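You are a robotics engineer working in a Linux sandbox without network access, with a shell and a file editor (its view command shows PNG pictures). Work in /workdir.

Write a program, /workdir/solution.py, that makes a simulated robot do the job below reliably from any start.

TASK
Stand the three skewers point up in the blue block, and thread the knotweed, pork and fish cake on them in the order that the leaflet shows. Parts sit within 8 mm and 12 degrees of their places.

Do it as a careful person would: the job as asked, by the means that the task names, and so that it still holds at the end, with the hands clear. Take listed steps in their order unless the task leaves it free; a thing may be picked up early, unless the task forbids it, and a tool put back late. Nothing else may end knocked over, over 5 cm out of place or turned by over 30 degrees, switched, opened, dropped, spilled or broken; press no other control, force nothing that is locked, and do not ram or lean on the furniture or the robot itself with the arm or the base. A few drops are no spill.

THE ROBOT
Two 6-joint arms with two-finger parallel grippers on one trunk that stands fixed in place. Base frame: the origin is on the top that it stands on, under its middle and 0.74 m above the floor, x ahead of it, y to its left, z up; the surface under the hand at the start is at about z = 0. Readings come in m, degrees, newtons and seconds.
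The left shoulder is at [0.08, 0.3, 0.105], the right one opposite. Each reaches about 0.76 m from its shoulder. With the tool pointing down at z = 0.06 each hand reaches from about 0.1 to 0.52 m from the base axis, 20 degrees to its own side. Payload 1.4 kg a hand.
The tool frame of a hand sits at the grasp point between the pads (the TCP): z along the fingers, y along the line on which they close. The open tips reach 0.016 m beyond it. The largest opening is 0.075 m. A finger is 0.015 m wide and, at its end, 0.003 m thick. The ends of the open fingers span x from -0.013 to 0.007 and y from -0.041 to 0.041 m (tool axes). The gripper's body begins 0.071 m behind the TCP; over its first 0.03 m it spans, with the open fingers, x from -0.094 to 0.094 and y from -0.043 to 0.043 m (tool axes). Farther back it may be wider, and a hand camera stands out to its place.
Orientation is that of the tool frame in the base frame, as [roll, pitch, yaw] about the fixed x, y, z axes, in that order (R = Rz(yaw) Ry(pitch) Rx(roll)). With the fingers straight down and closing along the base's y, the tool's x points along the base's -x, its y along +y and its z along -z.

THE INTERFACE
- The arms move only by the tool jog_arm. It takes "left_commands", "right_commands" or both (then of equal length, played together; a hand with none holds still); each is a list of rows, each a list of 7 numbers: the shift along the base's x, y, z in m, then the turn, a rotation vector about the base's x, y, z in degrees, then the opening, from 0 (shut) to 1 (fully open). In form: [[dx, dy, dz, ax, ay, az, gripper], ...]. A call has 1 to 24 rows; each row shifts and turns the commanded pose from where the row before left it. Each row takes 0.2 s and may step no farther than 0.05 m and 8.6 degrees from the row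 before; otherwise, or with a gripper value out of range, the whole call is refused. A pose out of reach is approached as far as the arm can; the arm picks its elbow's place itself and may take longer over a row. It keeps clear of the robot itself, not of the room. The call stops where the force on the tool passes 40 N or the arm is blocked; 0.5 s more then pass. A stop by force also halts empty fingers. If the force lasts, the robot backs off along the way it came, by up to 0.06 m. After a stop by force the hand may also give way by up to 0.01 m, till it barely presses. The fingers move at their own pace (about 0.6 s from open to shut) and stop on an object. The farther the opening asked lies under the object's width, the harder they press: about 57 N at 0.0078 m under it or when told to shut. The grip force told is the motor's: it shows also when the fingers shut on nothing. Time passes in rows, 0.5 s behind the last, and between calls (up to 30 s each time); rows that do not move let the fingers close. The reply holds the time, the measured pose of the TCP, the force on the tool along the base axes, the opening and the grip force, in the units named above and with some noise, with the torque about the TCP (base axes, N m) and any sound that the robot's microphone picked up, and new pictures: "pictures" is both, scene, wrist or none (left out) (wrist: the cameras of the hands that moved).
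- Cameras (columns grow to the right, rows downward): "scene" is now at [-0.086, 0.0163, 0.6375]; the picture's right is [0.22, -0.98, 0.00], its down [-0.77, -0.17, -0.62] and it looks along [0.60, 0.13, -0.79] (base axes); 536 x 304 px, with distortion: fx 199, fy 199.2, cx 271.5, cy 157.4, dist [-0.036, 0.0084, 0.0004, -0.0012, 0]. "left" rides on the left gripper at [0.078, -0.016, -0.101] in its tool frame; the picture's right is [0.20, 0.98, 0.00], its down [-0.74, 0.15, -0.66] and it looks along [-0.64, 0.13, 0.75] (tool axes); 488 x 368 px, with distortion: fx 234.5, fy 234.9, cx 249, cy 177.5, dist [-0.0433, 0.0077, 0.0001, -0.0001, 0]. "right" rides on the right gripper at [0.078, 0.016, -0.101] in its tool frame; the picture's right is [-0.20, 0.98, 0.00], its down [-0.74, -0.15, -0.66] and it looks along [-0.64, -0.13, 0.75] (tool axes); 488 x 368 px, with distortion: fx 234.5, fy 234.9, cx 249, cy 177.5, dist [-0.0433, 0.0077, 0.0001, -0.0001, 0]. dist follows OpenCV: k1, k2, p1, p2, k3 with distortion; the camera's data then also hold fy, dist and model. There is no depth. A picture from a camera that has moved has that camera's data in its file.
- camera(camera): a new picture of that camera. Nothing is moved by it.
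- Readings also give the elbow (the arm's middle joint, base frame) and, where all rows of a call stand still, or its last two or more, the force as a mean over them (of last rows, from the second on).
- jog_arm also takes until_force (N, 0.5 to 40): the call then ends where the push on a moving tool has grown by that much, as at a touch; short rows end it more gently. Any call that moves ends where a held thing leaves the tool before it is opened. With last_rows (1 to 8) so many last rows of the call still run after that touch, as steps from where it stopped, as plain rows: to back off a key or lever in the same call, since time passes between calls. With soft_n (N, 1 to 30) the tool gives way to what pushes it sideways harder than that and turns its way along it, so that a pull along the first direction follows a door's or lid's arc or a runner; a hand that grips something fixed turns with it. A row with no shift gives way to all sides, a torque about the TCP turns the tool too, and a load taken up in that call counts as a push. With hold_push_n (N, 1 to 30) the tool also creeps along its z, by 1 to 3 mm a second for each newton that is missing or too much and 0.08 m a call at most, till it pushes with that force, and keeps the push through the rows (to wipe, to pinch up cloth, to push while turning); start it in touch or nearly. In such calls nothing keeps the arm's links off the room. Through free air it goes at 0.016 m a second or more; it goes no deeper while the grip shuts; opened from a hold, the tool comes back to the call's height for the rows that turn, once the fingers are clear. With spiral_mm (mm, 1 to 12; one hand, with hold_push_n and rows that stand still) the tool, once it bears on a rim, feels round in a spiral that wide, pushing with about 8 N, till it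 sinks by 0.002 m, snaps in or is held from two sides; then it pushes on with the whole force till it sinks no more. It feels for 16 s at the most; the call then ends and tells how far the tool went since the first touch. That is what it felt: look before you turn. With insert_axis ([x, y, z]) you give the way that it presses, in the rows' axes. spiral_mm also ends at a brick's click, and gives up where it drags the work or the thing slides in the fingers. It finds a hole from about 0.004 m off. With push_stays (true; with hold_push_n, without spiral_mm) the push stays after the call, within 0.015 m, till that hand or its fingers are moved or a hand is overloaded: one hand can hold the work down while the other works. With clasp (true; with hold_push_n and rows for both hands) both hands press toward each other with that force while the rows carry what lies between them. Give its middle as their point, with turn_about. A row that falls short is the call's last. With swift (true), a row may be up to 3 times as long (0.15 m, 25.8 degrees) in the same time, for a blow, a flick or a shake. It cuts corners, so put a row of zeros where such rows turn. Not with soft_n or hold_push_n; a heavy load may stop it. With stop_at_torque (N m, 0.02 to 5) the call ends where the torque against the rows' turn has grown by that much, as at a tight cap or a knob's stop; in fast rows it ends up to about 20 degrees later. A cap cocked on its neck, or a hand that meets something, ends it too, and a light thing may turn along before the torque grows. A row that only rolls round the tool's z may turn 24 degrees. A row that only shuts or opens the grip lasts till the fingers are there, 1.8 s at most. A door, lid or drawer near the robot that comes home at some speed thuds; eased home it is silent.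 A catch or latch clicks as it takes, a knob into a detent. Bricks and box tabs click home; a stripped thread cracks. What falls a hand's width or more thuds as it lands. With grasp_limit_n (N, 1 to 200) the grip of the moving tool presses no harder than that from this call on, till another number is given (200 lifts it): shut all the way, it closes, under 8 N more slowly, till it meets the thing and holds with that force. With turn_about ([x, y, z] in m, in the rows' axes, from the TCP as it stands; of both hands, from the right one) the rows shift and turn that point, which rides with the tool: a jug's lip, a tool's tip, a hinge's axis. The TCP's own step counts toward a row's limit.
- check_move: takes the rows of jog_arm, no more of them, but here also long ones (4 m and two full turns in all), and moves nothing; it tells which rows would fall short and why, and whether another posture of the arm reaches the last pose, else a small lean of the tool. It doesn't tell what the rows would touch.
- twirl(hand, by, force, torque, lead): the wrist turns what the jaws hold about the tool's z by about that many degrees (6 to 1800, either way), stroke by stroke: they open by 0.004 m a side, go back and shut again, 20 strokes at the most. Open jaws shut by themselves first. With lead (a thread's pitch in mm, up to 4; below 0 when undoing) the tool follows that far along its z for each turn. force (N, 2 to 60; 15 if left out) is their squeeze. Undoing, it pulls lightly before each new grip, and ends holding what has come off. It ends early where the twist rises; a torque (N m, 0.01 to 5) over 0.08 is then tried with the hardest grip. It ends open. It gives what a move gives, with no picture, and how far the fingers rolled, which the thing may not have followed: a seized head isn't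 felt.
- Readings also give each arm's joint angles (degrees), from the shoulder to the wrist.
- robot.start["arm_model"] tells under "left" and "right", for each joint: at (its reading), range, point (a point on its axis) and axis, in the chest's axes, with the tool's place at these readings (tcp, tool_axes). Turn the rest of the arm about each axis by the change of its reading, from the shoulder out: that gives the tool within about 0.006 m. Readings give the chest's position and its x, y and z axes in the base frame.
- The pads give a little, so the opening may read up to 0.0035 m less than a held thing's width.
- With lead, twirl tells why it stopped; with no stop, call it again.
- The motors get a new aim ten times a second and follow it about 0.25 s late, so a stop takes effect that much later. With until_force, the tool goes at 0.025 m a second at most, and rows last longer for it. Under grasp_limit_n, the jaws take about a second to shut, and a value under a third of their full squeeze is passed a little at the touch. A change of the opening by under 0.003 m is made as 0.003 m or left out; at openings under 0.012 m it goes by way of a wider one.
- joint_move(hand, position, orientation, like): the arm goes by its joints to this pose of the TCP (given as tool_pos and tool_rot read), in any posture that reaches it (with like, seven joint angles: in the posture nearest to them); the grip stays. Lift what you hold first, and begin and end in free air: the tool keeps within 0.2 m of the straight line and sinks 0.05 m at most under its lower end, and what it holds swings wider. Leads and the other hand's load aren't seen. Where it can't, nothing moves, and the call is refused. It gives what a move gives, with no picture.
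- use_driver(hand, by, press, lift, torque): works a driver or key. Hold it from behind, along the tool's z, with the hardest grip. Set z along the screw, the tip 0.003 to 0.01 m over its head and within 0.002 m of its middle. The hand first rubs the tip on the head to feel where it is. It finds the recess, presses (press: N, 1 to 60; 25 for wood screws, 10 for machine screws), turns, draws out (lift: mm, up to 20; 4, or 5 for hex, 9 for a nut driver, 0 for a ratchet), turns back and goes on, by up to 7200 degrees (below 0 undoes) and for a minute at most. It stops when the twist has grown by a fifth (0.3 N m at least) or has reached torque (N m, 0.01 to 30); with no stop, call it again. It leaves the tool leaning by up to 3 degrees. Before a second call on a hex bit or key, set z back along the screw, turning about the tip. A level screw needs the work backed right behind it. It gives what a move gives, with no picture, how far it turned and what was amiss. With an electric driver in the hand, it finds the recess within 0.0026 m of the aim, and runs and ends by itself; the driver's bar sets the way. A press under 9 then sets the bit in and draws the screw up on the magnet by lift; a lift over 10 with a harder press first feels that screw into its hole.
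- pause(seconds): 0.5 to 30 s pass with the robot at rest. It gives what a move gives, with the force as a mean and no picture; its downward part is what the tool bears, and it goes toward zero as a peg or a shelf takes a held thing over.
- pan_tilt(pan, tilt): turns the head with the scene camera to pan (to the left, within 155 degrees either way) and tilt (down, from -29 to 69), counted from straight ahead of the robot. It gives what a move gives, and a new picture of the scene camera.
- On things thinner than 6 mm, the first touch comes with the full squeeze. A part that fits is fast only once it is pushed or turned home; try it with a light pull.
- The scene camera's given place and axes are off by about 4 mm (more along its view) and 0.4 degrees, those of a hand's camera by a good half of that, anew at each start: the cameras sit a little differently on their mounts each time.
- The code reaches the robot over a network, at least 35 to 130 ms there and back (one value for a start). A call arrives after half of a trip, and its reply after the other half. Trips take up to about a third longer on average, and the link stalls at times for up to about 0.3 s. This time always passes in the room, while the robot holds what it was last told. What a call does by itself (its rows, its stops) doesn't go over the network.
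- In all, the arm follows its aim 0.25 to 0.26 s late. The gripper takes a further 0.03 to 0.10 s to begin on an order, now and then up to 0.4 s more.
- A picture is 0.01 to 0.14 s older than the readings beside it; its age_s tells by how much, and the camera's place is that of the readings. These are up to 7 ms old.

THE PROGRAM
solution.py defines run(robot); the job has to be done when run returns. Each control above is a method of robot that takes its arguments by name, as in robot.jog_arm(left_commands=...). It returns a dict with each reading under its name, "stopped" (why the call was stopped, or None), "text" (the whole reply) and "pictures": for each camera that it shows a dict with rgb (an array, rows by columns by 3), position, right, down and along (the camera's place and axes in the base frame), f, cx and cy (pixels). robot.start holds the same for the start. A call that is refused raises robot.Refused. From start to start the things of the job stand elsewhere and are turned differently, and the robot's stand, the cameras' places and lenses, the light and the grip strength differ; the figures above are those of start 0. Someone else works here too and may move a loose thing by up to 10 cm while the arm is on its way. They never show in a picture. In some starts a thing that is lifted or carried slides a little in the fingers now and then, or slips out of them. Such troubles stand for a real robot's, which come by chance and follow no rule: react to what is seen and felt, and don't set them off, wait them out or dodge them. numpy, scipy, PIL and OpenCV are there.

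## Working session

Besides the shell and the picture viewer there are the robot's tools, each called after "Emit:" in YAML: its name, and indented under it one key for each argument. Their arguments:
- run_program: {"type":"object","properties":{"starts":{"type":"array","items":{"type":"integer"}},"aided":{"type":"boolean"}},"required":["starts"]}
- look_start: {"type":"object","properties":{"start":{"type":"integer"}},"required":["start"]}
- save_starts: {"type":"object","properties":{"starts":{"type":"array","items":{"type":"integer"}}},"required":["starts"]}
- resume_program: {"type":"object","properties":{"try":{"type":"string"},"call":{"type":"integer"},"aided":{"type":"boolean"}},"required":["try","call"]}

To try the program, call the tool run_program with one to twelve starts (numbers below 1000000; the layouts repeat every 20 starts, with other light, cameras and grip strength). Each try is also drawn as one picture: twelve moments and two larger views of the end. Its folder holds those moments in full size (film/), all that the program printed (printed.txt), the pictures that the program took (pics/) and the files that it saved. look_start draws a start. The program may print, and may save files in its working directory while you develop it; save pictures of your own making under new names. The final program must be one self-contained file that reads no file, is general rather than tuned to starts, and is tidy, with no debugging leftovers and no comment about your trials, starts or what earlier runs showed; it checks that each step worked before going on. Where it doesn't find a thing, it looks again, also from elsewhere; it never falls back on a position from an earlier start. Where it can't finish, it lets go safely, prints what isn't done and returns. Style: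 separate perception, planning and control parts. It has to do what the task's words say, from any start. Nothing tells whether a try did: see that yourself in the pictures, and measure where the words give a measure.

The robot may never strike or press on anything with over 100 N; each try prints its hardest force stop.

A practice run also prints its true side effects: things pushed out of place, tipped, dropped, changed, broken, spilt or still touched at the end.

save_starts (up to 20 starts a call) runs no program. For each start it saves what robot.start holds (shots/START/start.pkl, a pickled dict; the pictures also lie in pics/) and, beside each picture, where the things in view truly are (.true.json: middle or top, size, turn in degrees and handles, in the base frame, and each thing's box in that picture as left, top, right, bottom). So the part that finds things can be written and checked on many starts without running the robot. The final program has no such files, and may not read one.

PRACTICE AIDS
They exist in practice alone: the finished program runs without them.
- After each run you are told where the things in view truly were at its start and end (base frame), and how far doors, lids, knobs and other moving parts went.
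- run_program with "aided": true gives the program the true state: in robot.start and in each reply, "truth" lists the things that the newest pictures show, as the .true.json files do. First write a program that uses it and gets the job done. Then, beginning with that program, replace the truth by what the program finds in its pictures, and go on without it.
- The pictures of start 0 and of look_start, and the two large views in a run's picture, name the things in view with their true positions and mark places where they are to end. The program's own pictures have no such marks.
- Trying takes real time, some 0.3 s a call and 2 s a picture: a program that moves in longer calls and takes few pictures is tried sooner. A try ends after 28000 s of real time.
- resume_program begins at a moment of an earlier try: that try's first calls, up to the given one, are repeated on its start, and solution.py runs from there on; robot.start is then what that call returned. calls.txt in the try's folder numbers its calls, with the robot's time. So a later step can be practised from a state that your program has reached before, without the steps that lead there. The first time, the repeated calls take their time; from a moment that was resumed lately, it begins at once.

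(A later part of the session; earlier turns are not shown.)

```bash
cd /workdir; cat runs/010_start2/notes.txt | tail -60; wc -l dev/src/*.py; cat dev/src/00_head.py dev/src/05_body.py
```

```text
[6]   track left {'block': 0.18} False
[26]   track right {'block': 0.24, 'holder': 0.49} False
[33] card ['pkpk', 'kfkp', 'fkfk']
[35]   track left {'block': 0.21, 'holder': 0.69} True
[35] PRINT Setback: the block is not where it was.
[35] TAKE STOCK
[40]   track left {'block': 0.38} True
Traceback (most recent call last):
  File "/workdir/dev/wrap.py", line 53, in run
    try: sol.run(REC)
         ~~~~~~~^^^^^
  File "/workdir/dev/sol.py", line 1864, in run
    job.carry_out()
    ~~~~~~~~~~~~~^^
  File "/workdir/dev/sol.py", line 1852, in carry_out
    self.attempt(self.set_out)
    ~~~~~~~~~~~~^^^^^^^^^^^^^^
  File "/workdir/dev/sol.py", line 1844, in attempt
    self.take_stock()
    ~~~~~~~~~~~~~~~^^
  File "/workdir/dev/wrap.py", line 24, in f
    r=old(*a,**k)
  File "/workdir/dev/sol.py", line 1651, in take_stock
    self.scan_tray(kind, world.trays[kind][:3, 3])
                         ~~~~~~~~~~~^^^^^^
KeyError: 'knotweed'
  271 dev/src/00_head.py
   46 dev/src/05_body.py
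  528 dev/src/10_vision.py
  180 dev/src/20_world.py
  359 dev/src/30_plan.py
  104 dev/src/40_hand.py
  367 dev/src/50_job.py
 1855 total
"""Stand three skewers in the blue block and thread the food on them as the leaflet shows.

The file has four parts: the arms' geometry, perception, planning and control. Lengths are
in metres, angles in radians unless a name says otherwise, and poses are 4 x 4 matrices in
the base frame. A twist is a turn about a pose's own origin followed by a shift, base axes.
"""
import functools
import heapq
import itertools
from dataclasses import dataclass, field

import cv2
import numpy as np
from scipy.spatial.transform import Rotation

SIDES = ("left", "right")
OUTWARD = {"left": 1.0, "right": -1.0}
UP = np.array([0.0, 0.0, 1.0])
DEG = np.pi / 180

# The things of the job
BOX_SIZE = {"block": (0.2, 0.072, 0.04), "holder": (0.16, 0.05, 0.026)}
SLOT_PITCH = {"block": 0.062, "holder": 0.05}
SLOT_FLOOR = {"block": 0.009, "holder": 0.006}
SKEWER_LENGTH, SKEWER_RADIUS = 0.15, 0.002
PADDLE = (0.01, 0.004, 0.028)
RING_SIZE = {"knotweed": (0.009, 0.024), "pork": (0.0135, 0.022), "fish cake": (0.0115, 0.022)}
HOLE_RADIUS = 0.0042
TRAY_SIZE = (0.2, 0.17, 0.018)
FLOOR = 0.001

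# The leaflet, from the middle of its foot: three blue drawings, and the finished stacks
CARD_SIZE, CARD_LEAN = (0.42, 0.31), 30 * DEG
DRAWN_BLOCK = np.array([(0, 0), (0.081, -0.011), (0.091, -0.001), (0.091, 0.015), (0.011, 0.026),
                        (0, 0.016)])
BLUE_PATCHES = (DRAWN_BLOCK + (-0.1975, 0.189), DRAWN_BLOCK + (0.0045, 0.049),
                np.array([(0.105, 0.0535), (0.197, 0.0535), (0.197, 0.0865), (0.105, 0.0865)]))
DRAWN_STACKS = np.array([(0.0248, 0.0696, 0), (0.05, 0.0666, 0), (0.0748, 0.0634, 0)])
DRAWN_RING_STEP = np.array([0, 0.0097, 0])
DRAWN_HUES = {"knotweed": 39, "pork": -32, "fish cake": 12}
LAYERS = 4

# The hand, in tool axes: rows of (z, x of the far edge, thickness) outline a finger
FULL_OPENING = 0.075
FINGER = np.array([(0.016, -0.007, 0.003), (0.0, -0.022, 0.006), (-0.02, -0.04, 0.012),
                   (-0.038, -0.06, 0.019), (-0.05, -0.095, 0.024), (-0.075, -0.095, 0.025)])
FINGER_FRONT = 0.006
PAD = np.array([-0.003, 0, 0.008])


class Setback(Exception):
    """A step did not work out."""


# =========================================================================================
# Geometry
# =========================================================================================

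def unit(v):
    v = np.asarray(v, float)
    return v / np.maximum(np.linalg.norm(v, axis=-1, keepdims=True), 1e-12)


def length(v):
    return np.linalg.norm(v, axis=-1)


def ramp(x, low, high):
    return np.clip((x - low) / (high - low), 0, 1)


def wrap(angle, period=2 * np.pi):
    return (angle + period / 2) % period - period / 2


def turn(vector):
    """Rotation matrices of rotation vectors."""
    vector = np.asarray(vector, float)
    return Rotation.from_rotvec(vector.reshape(-1, 3)).as_matrix().reshape(*vector.shape, 3)


def frame(rotation=np.eye(3), origin=(0, 0, 0)):
    rotation, origin = np.asarray(rotation, float), np.asarray(origin, float)
    pose = np.zeros(np.broadcast_shapes(rotation.shape[:-2], origin.shape[:-1]) + (4, 4))
    pose[..., :3, :3], pose[..., :3, 3], pose[..., 3, 3] = rotation, origin, 1
    return pose


def inverse(pose):
    back = np.swapaxes(pose[..., :3, :3], -1, -2)
    return frame(back, -(back @ pose[..., :3, 3:])[..., 0])


def apply(pose, points):
    """Points (n, 3) or one point, carried by one pose or by many."""
    points = np.asarray(points, float)
    if points.ndim == 1:
        return pose[..., :3, :3] @ points + pose[..., :3, 3]
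    return points @ np.swapaxes(pose[..., :3, :3], -1, -2) + pose[..., None, :3, 3]


def nudged(pose, twist):
    twist = np.asarray(twist, float)
    return frame(turn(twist[..., :3]) @ pose[..., :3, :3], pose[..., :3, 3] + twist[..., 3:])


def shifted(pose, shift):
    return frame(pose[..., :3, :3], pose[..., :3, 3] + shift)


def twist_between(start, end):
    spin = Rotation.from_matrix(end[:3, :3] @ start[:3, :3].T).as_rotvec()
    return np.r_[spin, end[:3, 3] - start[:3, 3]]


def straight(start, end, step=0.005):
    """Poses along the straight way between two poses, with both ends."""
    twist = twist_between(start, end)
    count = int(max(length(twist[3:]), 0.15 * length(twist[:3])) / step) + 2
    return nudged(start, np.linspace(0, 1, count)[:, None] * twist)


def on_table(x, y, yaw):
    return frame(turn(np.multiply.outer(yaw, UP)), np.stack(np.broadcast_arrays(x, y, 0.0), -1))


def heading(vector):
    return np.arctan2(vector[..., 1], vector[..., 0])


def along(axis, origin):
    """A pose whose z is the given axis."""
    z = unit(axis)
    x = unit(np.cross(np.eye(3)[np.argmin(np.abs(z))], z))
    return frame(np.c_[x, np.cross(z, x), z], origin)


def tool_pose(origin, azimuth, tilt, roll=0.0):
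    """Fingers tilted from straight down toward an azimuth, the camera under them."""
    return frame(turn(np.multiply.outer(azimuth, UP)) @ turn(np.multiply.outer(tilt, [0, -1, 0]))
                 @ np.diag([-1.0, 1, -1]) @ turn(np.multiply.outer(roll, UP)), origin)


def grid(*axes):
    """All combinations of the values, as one flat array for each axis."""
    return [a.ravel() for a in np.meshgrid(*axes, indexing="ij")]


class Chain:
    """The nominal kinematics of one arm, for one posture or many at a time."""

    JOINTS = [0, 1, 3, 4, 5, 6]
    MASSES = np.array([1.4, 1.0, 0.45, 0.4, 0.7])

    def __init__(self, model, chest):
        self.limits = np.radians(model["range"])[self.JOINTS]
        self.zero = np.radians(model["at"])[self.JOINTS]
        self.points = np.array(model["point"])[self.JOINTS] + chest
        self.axes = unit(np.array(model["axis"])[self.JOINTS])
        rotation = Rotation.from_matrix(np.transpose(model["tool_axes"])).as_matrix()
        self.tool = frame(rotation, np.add(model["tcp"], chest))
        square = np.r_[self.zero[:4], np.pi / 2, self.zero[5]]
        self.tool, self.points, self.axes = self.forward(square)
        self.zero = square
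        reach = (self.points[4] - self.points[5]) @ self.axes[5]
        self.wrist = self.points[5] + reach * self.axes[5]

    def forward(self, q):
        """The tool's pose, and a point on each joint's axis with that axis."""
        turns = turn((np.asarray(q) - self.zero)[..., None] * self.axes)
        link, points, axes = frame(origin=np.zeros(turns.shape[:-3] + (3,))), [], []
        for i, (point, axis) in enumerate(zip(self.points, self.axes)):
            points.append(apply(link, point))
            axes.append(link[..., :3, :3] @ axis)
            link = link @ frame(turns[..., i, :, :], point - turns[..., i, :, :] @ point)
        return link @ self.tool, np.stack(points, -2), np.stack(axes, -2)

    def backward(self, pose):
        """The elbow-up joint angles for a pose; NaN where it is out of reach."""
        motion = pose @ inverse(self.tool)
        wrist = apply(motion, self.wrist) - self.points[0]
        swing = wrap(heading(wrist) - heading(self.wrist - self.points[0]))
        back = turn(np.multiply.outer(-swing, UP))
        pitch_axis, yaw_axis = self.axes[1], self.axes[4]
        basis = np.c_[pitch_axis, yaw_axis, np.cross(pitch_axis, yaw_axis)]
        m = basis.T @ back @ motion[..., :3, :3] @ basis
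        pitch = np.arctan2(-m[..., 1, 2], m[..., 2, 2])
        yaw = np.arcsin(np.clip(m[..., 0, 2], -1, 1))
        roll = np.arctan2(-m[..., 0, 1], m[..., 0, 0]) * np.sign(basis[:, 2] @ self.axes[5])

        def planar(v):
            return v @ np.cross(pitch_axis, UP) - 1j * (v @ UP)

        upper, fore = planar(np.diff(self.points[1:4], axis=0))
        goal = (planar((back @ wrist[..., None])[..., 0] + self.points[0] - self.points[1])
                - planar(self.wrist - self.points[3]) * np.exp(1j * pitch))
        cosine = (abs(goal) ** 2 - abs(upper) ** 2 - abs(fore) ** 2) / (2 * abs(upper * fore))
        bend = np.arccos(np.clip(cosine, -1, 1)) - np.angle(fore / upper)
        lift = np.angle(goal / (upper + fore * np.exp(1j * bend)))
        q = self.zero + np.stack([swing * self.axes[0, 2], lift, bend,
                                  wrap(pitch - lift - bend), yaw, roll], -1)
        usable = (abs(cosine) < 0.98) & (length(wrist[..., :2]) > 0.07)
        return np.where(usable[..., None], q, np.nan)

    def weight_torques(self, q):
        tool, points, axes = self.forward(q)
        centres = np.stack([points[..., 1:3, :].mean(-2), points[..., 2:4, :].mean(-2),
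                            points[..., 3, :], points[..., 4, :],
                            apply(tool, [-0.044, 0, -0.09])], -2)
        borne = self.MASSES * (np.arange(1, 6) >= np.arange(6)[:, None])
        moments = borne @ centres - borne.sum(1)[:, None] * points
        return (axes * np.cross(moments, -9.81 * UP)).sum(-1)


class ArmModel:
    """Where an arm truly is for given readings.

    The errors are those of the base's pose, of each joint's zero, of its sag under the
    arm's weight and of its play, and that of the camera's mount.
    """

    BASE, ZERO, SAG, PLAY, MOUNT = (slice(6 * i, 6 * i + 6) for i in range(5))
    USUAL = np.r_[np.zeros(12), np.radians([0, 0.04, 0.04, 0.5, 1.2, 0]),
                  np.radians([-0.09, 0, 0, 0, 0, 0]), np.zeros(6)]
    SPREAD = np.r_[np.radians([1, 1, 0.3]), [0.015] * 3, np.radians([1, 1.2, 1.5, 3, 2, 2]),
                   np.radians([0.001, 0.05, 0.07, 0.4, 1.2, 0.01]),
                   np.radians([0.04, 0.02, 0.02, 0.02, 0.03, 0.05]),
                   np.radians([0.25] * 3), [0.002] * 3]

    def __init__(self, chain):
        self.chain = chain
        self.errors = self.USUAL.copy()

    def base(self):
        foot = frame(origin=self.chain.points[0])
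        return nudged(foot, self.errors[self.BASE]) @ inverse(foot)

    def bend(self, q, play):
        e = self.errors
        return e[self.ZERO] + e[self.SAG] * self.chain.weight_torques(q) + e[self.PLAY] * play

    def forward(self, q, play=0.0):
        """The true pose of the tool, and true points and directions of the joints' axes."""
        tool, points, axes = self.chain.forward(q + self.bend(q, play))
        base = self.base()
        return base @ tool, apply(base, points), axes @ base[:3, :3].T

    def backward(self, pose, play=0.0):
        """The joint readings at which the tool truly is at a pose."""
        q = self.chain.backward(inverse(self.base()) @ pose)
        return q - self.bend(np.nan_to_num(q - self.errors[self.ZERO]), play)

    def room(self, q):
        """How far a posture is from the nearest joint limit."""
        low, high = self.chain.limits.T
        return np.nan_to_num(np.minimum(q - low, high - q).min(-1), nan=-np.pi)

    def lens(self, given):
        """The camera's true pose in the tool frame."""
        return nudged(given, self.errors[self.MOUNT])

    def camera(self, q, play, given):
        """The camera's true pose, and the twist that each error gives it."""
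        tool, points, axes = self.forward(q, play)
        pose = tool @ self.lens(given)
        eye = pose[:3, 3]
        joints = np.r_[axes.T, np.cross(axes, eye - points).T]
        base = np.eye(6)
        base[3:, :3] = np.cross(np.eye(3), eye - points[0]).T
        return pose, np.hstack([base, joints, joints * self.chain.weight_torques(q),
                                joints * play, np.kron(np.eye(2), tool[:3, :3])])
def filled(low, high, radius):
    """Spheres (x, y, z, radius) that fill a box."""
    rows = [np.linspace(a + radius, b - radius, int(max(b - a - radius, 0) / (1.4 * radius)) + 1)
            if b - a > 2.4 * radius else [(a + b) / 2] for a, b in zip(low, high)]
    return np.stack(grid(*rows, [radius]), -1)


def rod(start, end, radius, count):
    """Spheres along one line or many."""
    shares = np.linspace(0, 1, count)[:, None]
    centres = np.multiply(1 - shares, np.expand_dims(start, -2)) + shares * np.expand_dims(end, -2)
    return np.concatenate([centres, np.full(centres.shape[:-1] + (1,), radius)], -1)


def carried(pose, spheres):
    centres = apply(pose, spheres[:, :3])
    return np.concatenate([centres, np.broadcast_to(spheres[:, 3:], centres[..., :1].shape)], -1)


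@functools.lru_cache(maxsize=64)
def hand_spheres(side, opening):
    """The fingers, the gripper's body and the camera, in tool axes."""
    finger, z = [], FINGER[0, 0]
    while z > FINGER[-1, 0] + 0.02:
        thickness = np.interp(-z, -FINGER[:, 0], FINGER[:, 2])
        radius = max(0.6 * thickness, 0.002)
        far = np.interp(radius - z, -FINGER[:, 0], FINGER[:, 1])
        finger.append(filled((far, opening / 2, z - 2 * radius),
                             (FINGER_FRONT, opening / 2 + 2 * radius, z), radius))
        z -= 1.4 * radius
    finger = np.vstack(finger)
    camera = (0.084, -0.016 * OUTWARD[side], -0.107)
    root = filled((-0.095, opening / 2 + 0.008, -0.072), (0.006, opening / 2 + 0.028, -0.05), 0.01)
    finger = np.vstack([finger, root])
    return np.vstack([finger, finger * [1, -1, 1, 1],
                      filled((-0.095, -0.047, -0.095), (0.004, 0.047, -0.063), 0.015),
                      rod((-0.044, 0, -0.1), (-0.044, 0, -0.18), 0.032, 5),
                      rod((0, 0, -0.107), camera, 0.007, 8), rod(camera, camera, 0.02, 1)])


def link_spheres(points):
    """The upper arm, forearm and wrist, from the points on the joints' axes."""
    shoulder, elbow, pitch, yaw = (points[..., i, :] for i in range(1, 5))
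    bracket = elbow + 0.055 * unit(np.cross(np.cross(pitch - elbow, UP), pitch - elbow))
    return np.concatenate([rod((shoulder + elbow) / 2, elbow, 0.045, 4),
                           rod(bracket, pitch, 0.045, 7), rod(pitch, yaw, 0.04, 3)], -2)
```

```bash
cd /workdir; cat dev/src/10_vision.py
```

```text
# =========================================================================================
# Perception
# =========================================================================================

def sample(image, pixels):
    """An image's values at fractional pixels (..., 2)."""
    flat = np.asarray(pixels, np.float32).reshape(-1, 2)
    padded = np.resize(flat, (len(flat) // 1024 + 1, 1024, 2))
    values = cv2.remap(image, padded, None, cv2.INTER_LINEAR, borderMode=cv2.BORDER_REPLICATE)
    values = values.reshape(-1, *image.shape[2:])[:len(flat)]
    return values.reshape(*np.shape(pixels)[:-1], *image.shape[2:])


class Picture:
    """An undistorted picture, its colours, and where its camera is believed to be."""

    def __init__(self, camera, data, posture=None):
        self.camera = camera
        axes = Rotation.from_matrix(np.transpose([data["right"], data["down"], data["along"]]))
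        self.given = self.pose = frame(axes.as_matrix(), data["position"])
        self.posture = posture
        self.focus = np.array([data["f"], data.get("fy", data["f"])])
        self.centre = np.array([data["cx"], data["cy"]])
        matrix = np.array([[self.focus[0], 0, self.centre[0]], [0, self.focus[1], self.centre[1]],
                           [0, 0, 1]])
        self.size = np.array(data["rgb"].shape[1::-1])
        maps = cv2.initUndistortRectifyMap(matrix, np.asarray(data.get("dist", np.zeros(5))), None,
                                           matrix, tuple(self.size), cv2.CV_32FC1)
        self.rgb = cv2.remap(data["rgb"], *maps, cv2.INTER_CUBIC).astype(np.float32)
        self.cover = np.full(self.rgb.shape[:2], 9, np.float32)
        self.likeness = {}

        smooth = cv2.GaussianBlur(self.rgb, (0, 0), 0.7)
        red, green, blue = np.moveaxis(np.log(smooth + 6), -1, 0)
        self.light, warm, lush = smooth.mean(-1), red - blue, green - (red + blue) / 2
        grey = (self.light > 70) & (smooth.max(-1) < 245) & (abs(warm - 0.08) < 0.33)
        grey &= abs(lush) < 0.12
        self.warm = warm - (np.median(warm[grey]) if grey.any() else 0)
        self.lush = lush - (np.median(lush[grey]) if grey.any() else 0)
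        self.tones = np.log(cv2.GaussianBlur(self.rgb, (0, 0), 0.5) + 25)

    @property
    def eye(self):
        return self.pose[:3, 3]

    def like(self, kind):
        """How much each pixel has the colour of a kind of thing, from 0 to 1."""
        if kind not in self.likeness:
            self.likeness[kind] = COLOURS[kind](self).astype(np.float32)
        return self.likeness[kind]

    def tinted(self, hue, width, faint, full):
        off = abs(np.degrees(np.arctan2(self.lush, self.warm)) - hue)
        return ramp(np.hypot(self.lush, self.warm), faint, full) * ramp(-off, -2 * width, -width)

    def blue_print(self):
        paper = cv2.morphologyEx(self.light, cv2.MORPH_CLOSE, np.ones((41, 41)))
        return ramp(-self.warm, 0.02, 0.2) * ramp(1 - self.light / (paper + 1), 0.2, 0.4)

    def glitter(self):
        slopes = [cv2.Sobel(self.tones.mean(-1), cv2.CV_32F, *order) for order in ((1, 0), (0, 1))]
        return cv2.GaussianBlur(ramp(np.hypot(*slopes), 0.1, 0.5), (0, 0), 1)

    def flatten(self, local):
        return local[..., :2] / np.maximum(local[..., 2:], 1e-3) * self.focus + self.centre

    def project(self, points):
        return self.flatten(apply(inverse(self.pose), points))

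    def rays(self, pixels):
        flat = (np.asarray(pixels) - self.centre) / self.focus
        return np.concatenate([flat, np.ones_like(flat[..., :1])], -1) @ self.pose[:3, :3].T

    def on_level(self, pixels, height):
        rays = self.rays(pixels)
        return self.eye + rays * (height - self.eye[2]) / np.minimum(rays[..., 2:], -1e-3)

    def shows(self, local, border=3):
        """Which points, in the camera's frame, lie in the picture with nothing before them."""
        pixels = self.flatten(local)
        inside = ((pixels > border) & (pixels < self.size - 1 - border)).all(-1)
        column, row = np.moveaxis(np.clip(pixels + 0.5, 0, self.size - 1).astype(int), -1, 0)
        return inside & (local[..., 2] > 0.02) & (local[..., 2] < self.cover[row, column])

    def sees(self, points, border=3):
        return self.shows(apply(inverse(self.pose), points), border)

    def hide_behind(self, spheres):
        """Notes how far the view reaches at each pixel before it meets one of the spheres."""
        self.cover[:] = 9
        local = apply(inverse(self.pose), spheres[:, :3])
        for i in np.argsort(-local[:, 2] - spheres[:, 3]):
            (x, y, depth), radius = local[i], spheres[i, 3]
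            if depth > 1.2 * radius and np.hypot(x, y) < 2 * depth:
                across = self.focus[0] * radius / depth
                axes = 16 * across * np.array([length(local[i]) / depth, 1])
                cv2.ellipse(self.cover, tuple((16 * self.flatten(local[i])).astype(int)),
                            tuple(axes.astype(int)), np.degrees(np.arctan2(y, x)), 0, 360,
                            float(depth + radius), -1, cv2.LINE_8, 4)


COLOURS = {
    "block": lambda p: ramp(-p.warm, 0.12, 0.3) * ramp(p.light, 35, 55),
    "holder": lambda p: ramp(p.warm, 0.35, 0.6) * ramp(-p.lush, -0.12, -0.03),
    "leaflet": Picture.blue_print,
    "tray": Picture.glitter,
    "skewer": lambda p: p.tinted(15, 6, 0.08, 0.4),
    "knotweed": lambda p: p.tinted(43, 12, 0.05, 0.25),
    "pork": lambda p: p.tinted(-27, 10, 0.04, 0.18),
    "fish cake": lambda p: p.tinted(5, 12, 0.02, 0.15),
}


def prism(section, low, high, step, place=np.eye(4)):
    """Points along a convex prism's edges, each with its two faces' normals and its run."""
    corners = np.c_[section, np.zeros(len(section))]
    sides = unit(np.cross(np.roll(corners, -1, 0) - corners, UP))
    rows = []
    for i, (corner, after) in enumerate(zip(corners, np.roll(corners, -1, 0))):
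        for start, end, *faces in ((corner + high * UP, after + high * UP, UP, sides[i]),
                                   (corner + low * UP, after + low * UP, -UP, sides[i]),
                                   (corner + low * UP, corner + high * UP, sides[i - 1], sides[i])):
            count = int(length(end - start) / step) + 1
            run = unit(np.cross(*faces)) * length(end - start) / count
            rows += [[start + (k + 0.5) / count * (end - start), *faces, run] for k in range(count)]
    return np.array(rows) @ place[:3, :3].T + np.outer([1, 0, 0, 0], place[:3, 3])


class Solid:
    """A thing of one colour, made of prisms, as a camera sees its edges."""

    SHARP = 0.0

    def __init__(self, kind, *prisms):
        self.kind = kind
        self.points, self.first, self.second, self.runs = np.swapaxes(np.concatenate(prisms), 0, 1)

    def outline(self, poses, creases=False):
        """The edge points seen from a camera, for poses (k, 4, 4) in that camera's frame.

        Gives the index of the pose and of the point, the point in the camera's frame, the
        outward normal in the picture, the edge's seen length, and whether it is on the rim.
        """
        sight = inverse(poses)[:, None, :3, 3] - self.points
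        first, second = ((sight * normals).sum(-1) > 0 for normals in (self.first, self.second))
        k, n = np.nonzero((first | second) if creases else (first != second))
        rotations = poses[k, :3, :3]
        local = -np.einsum("nij,nj->ni", rotations, sight[k, n])
        outward = np.cross(self.runs[n], unit(sight[k, n])) * np.where(first[k, n], 1, -1)[:, None]
        normals = unit(np.einsum("nij,nj->ni", rotations[:, :2], outward))
        return k, n, local, normals, length(outward), first[k, n] != second[k, n]

    def contrast(self, picture, poses, gap):
        """For each pose, how well the outline parts this kind's colour from others.

        Gives the match, up to 1 for a perfect one in full view, and the share that is in view.
        """
        k, _, local, normals, weights, _ = self.outline(inverse(picture.pose) @ poses)
        pixels, like = picture.flatten(local), picture.like(self.kind)
        seen = weights * picture.shows(local) / np.bincount(k, weights, len(poses))[k]
        inner, outer = pixels - gap * normals, pixels + gap * normals
        step = sample(like, inner) - sample(like, outer)
        if self.SHARP:
            jump = length(sample(picture.tones, inner) - sample(picture.tones, outer)) / np.sqrt(gap)
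            coloured = np.sqrt(sample(like, pixels - max(gap, 1.5) * normals))
            step += self.SHARP * (1.4 * coloured * jump / (jump + 0.35) - step)
        return np.bincount(k, seen * step, len(poses)), np.bincount(k, seen, len(poses))

    def edges(self, picture, pose, reach):
        """Finds the edges within some pixels of where they should be."""
        wide = reach > 3
        _, n, local, normals, _, rim = self.outline((inverse(picture.pose) @ pose)[None], not wide)
        keep = picture.shows(local, 5) & (wide | (self.points[n, 2] > 0.008))
        points, normals, rim = self.points[n[keep]], normals[keep], rim[keep]
        pixels, like = picture.flatten(local[keep]), picture.like(self.kind)
        steps = np.arange(-reach - 1.5, reach + 1.51, 0.5)
        lines = pixels[:, None] + steps[:, None] * normals[:, None]
        if wide:
            values = sample(like, lines)
            slopes = 28 * (values[:, :-4] - values[:, 4:])
        else:
            across = (normals[:, ::-1] * [1, -1])[:, None]
            values = sum(sample(picture.rgb, lines + d * across) for d in (-1.5, -0.5, 0.5, 1.5)) / 4
            change = unit(values[:, :4].mean(1) - values[:, -4:].mean(1))
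            slopes = np.einsum("nsc,nc->ns", values[:, 1:-3] - values[:, 3:-1], change)
        peak = np.clip(slopes.argmax(1), 1, slopes.shape[1] - 2)
        before, top, after = (slopes[np.arange(len(peak)), peak + d] for d in (-1, 0, 1))
        between = 0.5 * (before - after) / np.minimum(before - 2 * top + after, -1e-6)
        found = pixels + (steps[2 + peak] + 0.5 * np.clip(between, -1, 1))[:, None] * normals
        good = (top > 4) & (top >= before) & (top >= after)
        good &= (sample(like, found - 3 * normals) > 0.25)
        good &= rim | (sample(like, found + 3 * normals) > 0.3)
        return Edges(points[good], normals[good], found[good], np.minimum(top[good] / 25, 1))


class Skewer(Solid):
    """A skewer from its foot along z, the wide side of its paddle along x."""

    SHARP = 0.5

    def __init__(self, low):
        paddle = [prism(rectangle(*PADDLE[:2]), 0, PADDLE[2], 0.0015)] if low < PADDLE[2] else []
        point = SKEWER_LENGTH - 0.008
        shaft = prism(circle(SKEWER_RADIUS, 8), max(low, PADDLE[2]), point, 0.005)
        shaft = shaft[abs(shaft[:, 1, 2]) < 0.5]
        tip = prism(circle(SKEWER_RADIUS / 2, 6), point, SKEWER_LENGTH - 0.001, 0.003)
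        super().__init__("skewer", *paddle, shaft, tip[tip[:, 1, 2] > -0.5])


class Ring(Solid):
    """A ring about its middle, its hole along z."""

    SHARP = 0.5

    def __init__(self, kind):
        self.radius, self.height = RING_SIZE[kind]
        super().__init__(kind, prism(circle(self.radius), -self.height / 2, self.height / 2, 0.007))

    def hole(self, picture, poses):
        """How much darker the hole is than the end that faces the camera."""
        local = inverse(picture.pose) @ poses
        facing = -(unit(local[:, :3, 3]) * local[:, :3, 2]).sum(-1)
        end = shifted(local, np.sign(facing)[:, None] * self.height / 2 * local[:, :3, 2])
        inner, outer = (apply(end, np.c_[circle(HOLE_RADIUS + d), np.zeros(12)]) for d in (-0.0014, 0.0016))
        dark, bright = (sample(picture.tones, picture.flatten(p)).mean(-1) for p in (inner, outer))
        coloured = np.sqrt(sample(picture.like(self.kind), picture.flatten(outer)))
        step = np.tanh(1.5 * (bright - dark)) * (0.4 + 0.6 * coloured) * picture.shows(outer)
        return step.mean(1), ramp(abs(facing), 0.15, 0.6)

    def contrast(self, picture, poses, gap):
        match, seen = super().contrast(picture, poses, gap)
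        hole, shown = self.hole(picture, poses)
        return match + 0.4 * shown * (hole - match), seen


@dataclass
class Edges:
    """Points of a solid, and the lines in a picture on which they were found."""
    points: np.ndarray
    normals: np.ndarray
    pixels: np.ndarray
    weights: np.ndarray

    def misfit(self, picture, pose):
        """Distances from the lines in pixels, the points, and the distances' gradients."""
        points = apply(pose, self.points)
        local = apply(inverse(picture.pose), points)
        pull = self.normals * picture.focus / local[:, 2:]
        gradients = np.c_[pull, -(pull * local[:, :2]).sum(1) / local[:, 2]]
        distances = ((picture.flatten(local) - self.pixels) * self.normals).sum(1)
        return distances, points, gradients @ picture.pose[:3, :3].T


def rectangle(length_, width):
    return np.array([(1, -1), (1, 1), (-1, 1), (-1, -1)]) * [length_ / 2, width / 2]


def circle(radius, count=12):
    angles = np.linspace(0, 2 * np.pi, count, endpoint=False)
    return radius * np.c_[np.cos(angles), np.sin(angles)]


CARD_FACE = frame(turn([0, CARD_LEAN, 0]) @ np.array([[0, 0, -1], [-1, 0, 0], [0, 1, 0]]))
BOXES = {kind: Solid(kind, prism(rectangle(*size[:2]), 0, size[2], 0.005))
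         for kind, size in BOX_SIZE.items()}
BLUE_PRINT = Solid("leaflet", *(prism(patch, -1e-4, 0, 0.008, CARD_FACE) for patch in BLUE_PATCHES))
SOLIDS = {"skewer": Skewer(0), **{kind: Ring(kind) for kind in RING_SIZE}}


def search(score, spread, gaps, count=400):
    """The offset that scores best, among those to be expected from a spread (size x ways).

    score(offsets, gap) rates many offsets; each gap is one round, narrower than the last.
    """
    random = np.random.default_rng(0)
    ways = spread.shape[1]
    best, cloud = np.zeros((1, ways)), np.eye(ways) * 1.3
    for i, gap in enumerate(gaps):
        draws = random.standard_normal((count if i else 3 * count, ways)) @ cloud.T
        tried = np.vstack([best, draws + best[random.integers(len(best), size=len(draws))]])
        rated = score(tried @ spread.T, gap) - 0.004 * (tried ** 2).sum(1)
        best = tried[np.argsort(-rated)[:max(count // 25, 2 * ways)]]
        cloud = np.linalg.cholesky(0.5 * np.cov(best.T) + 0.1 * cloud @ cloud.T)
    return spread @ best[0]


def fit(pictures, solid, pose, pivot, doubt, gaps=(3, 2.5, 2, 1.5, 1.5, 1, 1, 1, 1)):
    """Betters a thing's pose; gives it and the match where the thing is in view.

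    doubt holds how far it may be turned about, and shifted along, the axes of the pivot pose.
    """
    def moved(twists):
        return nudged(pivot, twists) @ inverse(pivot) @ pose

    def score(twists, gap):
        return sum(solid.contrast(p, moved(twists), gap)[0] for p in pictures)

    spread = (np.kron(np.eye(2), pivot[:3, :3]) * doubt)[:, np.flatnonzero(doubt)]
    best = moved(search(score, spread, gaps, 50 * spread.shape[1]))
    return best, match_of(pictures, solid, best)


def match_of(pictures, solid, pose):
    match, seen = np.sum([solid.contrast(p, pose[None], 1.5) for p in pictures], 0)[:, 0]
    return match / max(seen, 0.25)


def find_rings(picture, kinds, floor=FLOOR):
    """Rings that stand or lie on a level, as (match, kind, pose), the best first."""
    found = []
    for kind in kinds:
        solid, ratio = SOLIDS[kind], picture.focus[0] / (picture.eye[2] - floor)
        like = cv2.blur(picture.like(kind), (int(0.01 * ratio) + 1,) * 2)
        spots = np.stack(grid(np.arange(0.02, 0.55, 0.003), np.arange(-0.62, 0.62, 0.003), [floor + 0.011]), -1)
        spots = spots[picture.sees(spots, 8) & (length(spots - picture.eye) < 0.45)]
        filling = sample(like, picture.project(spots))
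        spots = spots[np.argsort(-filling)[:min(3000, (filling > 0.3).sum())]] * [1, 1, 0]
        if not len(spots):
            continue
        stances = [frame(origin=UP * (floor + solid.height / 2))]
        stances += [along([np.cos(a), np.sin(a), 0], UP * (floor + solid.radius))
                    for a in np.arange(0, np.pi, 22.5 * DEG)]
        rated = np.array([solid.contrast(picture, shifted(stance, spots), 0.002 * ratio)[0] for stance in stances])
        for _ in range(9):
            centre = spots[rated.max(0).argmax()]
            near = np.where(length(spots - centre) < 0.012, rated, -1)
            if near.max() < 0.2:
                break
            for stance, spot in ((0, near[0].argmax()), np.unravel_index(near[1:].argmax() + len(spots), near.shape)):
                pose = shifted(stances[stance], spots[spot])
                pose, match = fit([picture], solid, pose, frame(origin=pose[:3, 3]),
                                  [0, 0, 12 * DEG * bool(stance), 0.002, 0.002, 0], (2, 1.5, 1, 1))
                found.append((match, kind, pose))
            rated[:, length(spots - centre) < 0.016] = -1
    kept = []
    for match, kind, pose in sorted(found, key=lambda entry: -entry[0]):
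        if all(length((pose - other)[:3, 3]) > 0.85 * (RING_SIZE[kind][0] + RING_SIZE[name][0])
               for _, name, other in kept):
            kept.append((match, kind, pose))
    return kept


def refine_place(pictures, solid, place, doubt, gaps):
    """Betters a thing's x, y and yaw on the table; gives them and the match."""
    def score(offsets, gap):
        return np.mean([solid.contrast(p, on_table(*(place + offsets).T), gap)[0] for p in pictures], 0)

    offset = search(score, np.diag(doubt), gaps, 150)
    return place + offset, score(offset[None], gaps[-1])[0]


def find_on_table(picture, solid, yaws):
    """Searches the table for a large thing; gives its x, y, yaw and the match."""
    places = np.stack(grid(np.arange(0.05, 0.58, 0.01), np.arange(-0.35, 0.45, 0.01), yaws), -1)
    top = np.flatnonzero(solid.first[:, 2] > 0.3)
    top = top[::len(top) // 14]
    inner = solid.points[top] - 0.01 * solid.second[top]
    filling = sample(picture.like(solid.kind), picture.project(apply(on_table(*places.T), inner)))
    places = places[np.argsort(-filling.mean(1))[:2500]]
    rough = places[solid.contrast(picture, on_table(*places.T), 2.5)[0].argmax()]
    return refine_place([picture], solid, rough, [0.008, 0.008, 5 * DEG], (2.5, 2, 1.5, 1.5))


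def find_heap(picture, kind):
    """Roughly where most of a kind's colour lies on the table."""
    spots = np.stack(grid(np.arange(0.05, 0.55, 0.004), np.arange(-0.6, 0.6, 0.004), [0.015]), -1)
    colour = sample(picture.like(kind), picture.project(spots)) ** 2 * picture.sees(spots)
    amount = cv2.GaussianBlur(colour.reshape(125, -1), (0, 0), 12, borderType=cv2.BORDER_CONSTANT)
    return spots[amount.argmax()]


def find_tray(pictures, middle):
    """The pose of the tray near a point, from the glitter along its rim."""
    def rim(inset):
        half, run = np.array(TRAY_SIZE[:2]) / 2 - inset, np.linspace(-0.75, 0.75, 9)
        sides = np.r_[np.c_[grid(run, [-1, 1])].T, np.c_[grid([-1, 1], run)].T] * half
        return np.c_[sides, np.full(len(sides), TRAY_SIZE[2] - 0.002)]

    def score(offsets, gap):
        poses, total = on_table(*(start + offsets).T), 0
        for picture in pictures:
            on, off = (apply(poses, rim(inset)) for inset in (0.004, -0.003 - 0.004 * gap))
            step = np.subtract(*(sample(picture.like("tray"), picture.project(p)) for p in (on, off)))
            total += (step * picture.sees(on) * picture.sees(off)).mean(1)
        return total

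    start = np.r_[middle[:2], np.pi / 2]
    return on_table(*start + search(score, np.diag([0.02, 0.02, 15 * DEG]), (3, 3, 2, 2, 1, 1), 600))


def drawn_rings(card):
    """Where the leaflet draws the rings of the finished stacks, stack by stack from below."""
    spots = DRAWN_STACKS[:, None] + np.arange(LAYERS)[:, None] * DRAWN_RING_STEP
    return apply(card @ CARD_FACE, spots.reshape(-1, 3))


def read_leaflet(picture, card):
    """The kinds of ring on each skewer from below, or None if the drawing is not clear."""
    spots = drawn_rings(card)
    warm, lush = (sample(tint, picture.project(spots)) for tint in (picture.warm, picture.lush))
    off = abs(np.degrees(np.arctan2(lush, warm))[:, None] - list(DRAWN_HUES.values()))
    if not picture.sees(spots).all() or off.min(1).max() > 11 or np.hypot(warm, lush).min() < 0.18:
        return None
    return np.array(list(DRAWN_HUES))[off.argmin(1)].reshape(-1, LAYERS).tolist()


class Survey:
    """One estimate of the arms' errors, the head camera's, and where block and holder stand.

    Each picture adds the edges of the two boxes. They are solved for together until settle()
    folds them into the prior.
    """

    PART = {"left": slice(0, 30), "right": slice(30, 60), "scene": slice(60, 66),
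            "block": slice(66, 69), "holder": slice(69, 72)}
    JITTER = np.r_[[0.06 * DEG] * 3, [0.0003] * 3]
    UNKNOWN_PLACE = np.array([0.01, 0.01, 4 * DEG])

    def __init__(self, models):
        self.models = models
        self.prior = np.r_[ArmModel.USUAL, ArmModel.USUAL, np.zeros(12)]
        self.prior_spread = np.diag(np.r_[ArmModel.SPREAD, ArmModel.SPREAD, [0.4 * DEG] * 3,
                                          [0.004] * 3, self.UNKNOWN_PLACE, self.UNKNOWN_PLACE] ** 2)
        self.state, self.spread, self.sights = self.prior.copy(), self.prior_spread.copy(), {}
        for side, model in models.items():
            model.errors = self.state[self.PART[side]]

    def pose(self, kind):
        return on_table(*self.state[self.PART[kind]])

    def settle(self):
        self.prior, self.prior_spread, self.sights = self.state.copy(), self.spread.copy(), {}

    def loosen(self, kind, doubt, place=None):
        """Allows for a box having moved, to a given place or by a little."""
        part = self.PART[kind]
        if place is not None:
            self.state[part] = place
        self.spread[part, part] += np.diag(np.square(doubt))
        self.settle()

    def predict(self, picture):
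        """The pose of a picture's camera, and the twist that each unknown gives it."""
        part, effect = self.PART[picture.camera], np.zeros((6, len(self.state)))
        if picture.posture is None:
            pose, effect[:, part] = nudged(picture.given, self.state[part]), np.eye(6)
        else:
            q, play, reading = picture.posture
            pose, effect[:, part] = self.models[picture.camera].camera(
                q, play, inverse(reading) @ picture.given)
        return pose, effect

    def equations(self, picture, found, noise):
        """A picture's normal equations, over the unknowns and then its own jitter."""
        pose, effect = self.predict(picture)
        jitter = self.sights[picture][1]
        picture.pose = nudged(pose, jitter)
        size = len(self.state)
        matrix = np.diag(np.r_[np.zeros(size), self.JITTER ** -2])
        vector = np.r_[np.zeros(size), jitter * self.JITTER ** -2]
        for kind, edges in found.items():
            box = self.pose(kind)
            distances, points, gradients = edges.misfit(picture, box)
            own = -np.c_[np.cross(points - picture.eye, gradients), gradients]
            rows = np.c_[own @ effect, own]
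            rows[:, self.PART[kind]] = np.c_[gradients[:, :2],
                                             np.cross(points - box[:3, 3], gradients)[:, 2]]
            weights = edges.weights / (noise ** 2 + distances ** 2)
            matrix += rows.T @ (rows * weights[:, None])
            vector += rows.T @ (weights * distances)
        return matrix, vector

    def solve(self, noise=0.6, rounds=2):
        size, trust = len(self.state), np.linalg.inv(self.prior_spread)
        for _ in range(rounds):
            matrix, vector, rests = trust.copy(), trust @ (self.state - self.prior), []
            for picture, (found, _) in self.sights.items():
                m, v = self.equations(picture, found, noise)
                rest = np.linalg.solve(m[size:, size:], np.c_[m[size:, :size], v[size:]])
                matrix += m[:size, :size] - m[:size, size:] @ rest[:, :-1]
                vector += v[:size] - m[:size, size:] @ rest[:, -1]
                rests.append(rest)
            self.spread = np.linalg.inv(matrix)
            step = -self.spread @ vector
            self.state += step
            for (picture, (_, jitter)), rest in zip(self.sights.items(), rests):
                jitter -= rest @ np.r_[step, 1]
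                picture.pose = nudged(self.predict(picture)[0], jitter)

    def lock_on(self, picture):
        """Where the boxes seem to stand, searched as far as the estimate leaves them open."""
        effect, poses = self.predict(picture)[1], {}
        for kind, solid in BOXES.items():
            box = poses[kind] = self.pose(kind)
            relative = -effect
            relative[3:] -= np.cross(effect[:3].T, box[:3, 3] - picture.eye).T
            relative[[3, 4, 2], self.PART[kind]] = np.eye(3)
            spread = np.linalg.cholesky(relative @ self.spread @ relative.T + np.diag(self.JITTER ** 2))
            if length(spread[3:].ravel()) > 0.002:
                poses[kind] = nudged(box, search(
                    lambda twists, gap: solid.contrast(picture, nudged(box, twists), gap)[0],
                    spread, (7, 5, 4, 3, 2), 200))
        return poses

    def add(self, picture):
        """Takes a picture in. Gives, for each box in view, how well its outline matches."""
        before = self.state.copy(), self.spread.copy()
        poses, found = self.lock_on(picture), {}
        self.sights[picture] = found, np.zeros(6)
        for kind, solid in BOXES.items():
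            match, seen = solid.contrast(picture, poses[kind][None], 3)
            if seen > 0.2 and match > 0.3 * seen:
                found[kind] = solid.edges(picture, poses[kind], 5)
        for noise in (20, 4, 1.5):
            self.solve(noise, 1)
        for reach in (4, 2.5, 2):
            found.update({kind: BOXES[kind].edges(picture, self.pose(kind), reach) for kind in found})
            self.solve(max(reach / 4, 0.6))
        fits = {}
        for kind, solid in BOXES.items():
            match, seen = solid.contrast(picture, self.pose(kind)[None], 2)
            if seen > 0.3 or kind in found:
                fits[kind] = match[0] / max(seen[0], 0.1)
        if any(fits[kind] < 0.25 for kind in found):
            del self.sights[picture]
            self.state[:], self.spread = before
            picture.pose = self.predict(picture)[0]
        return fits
```

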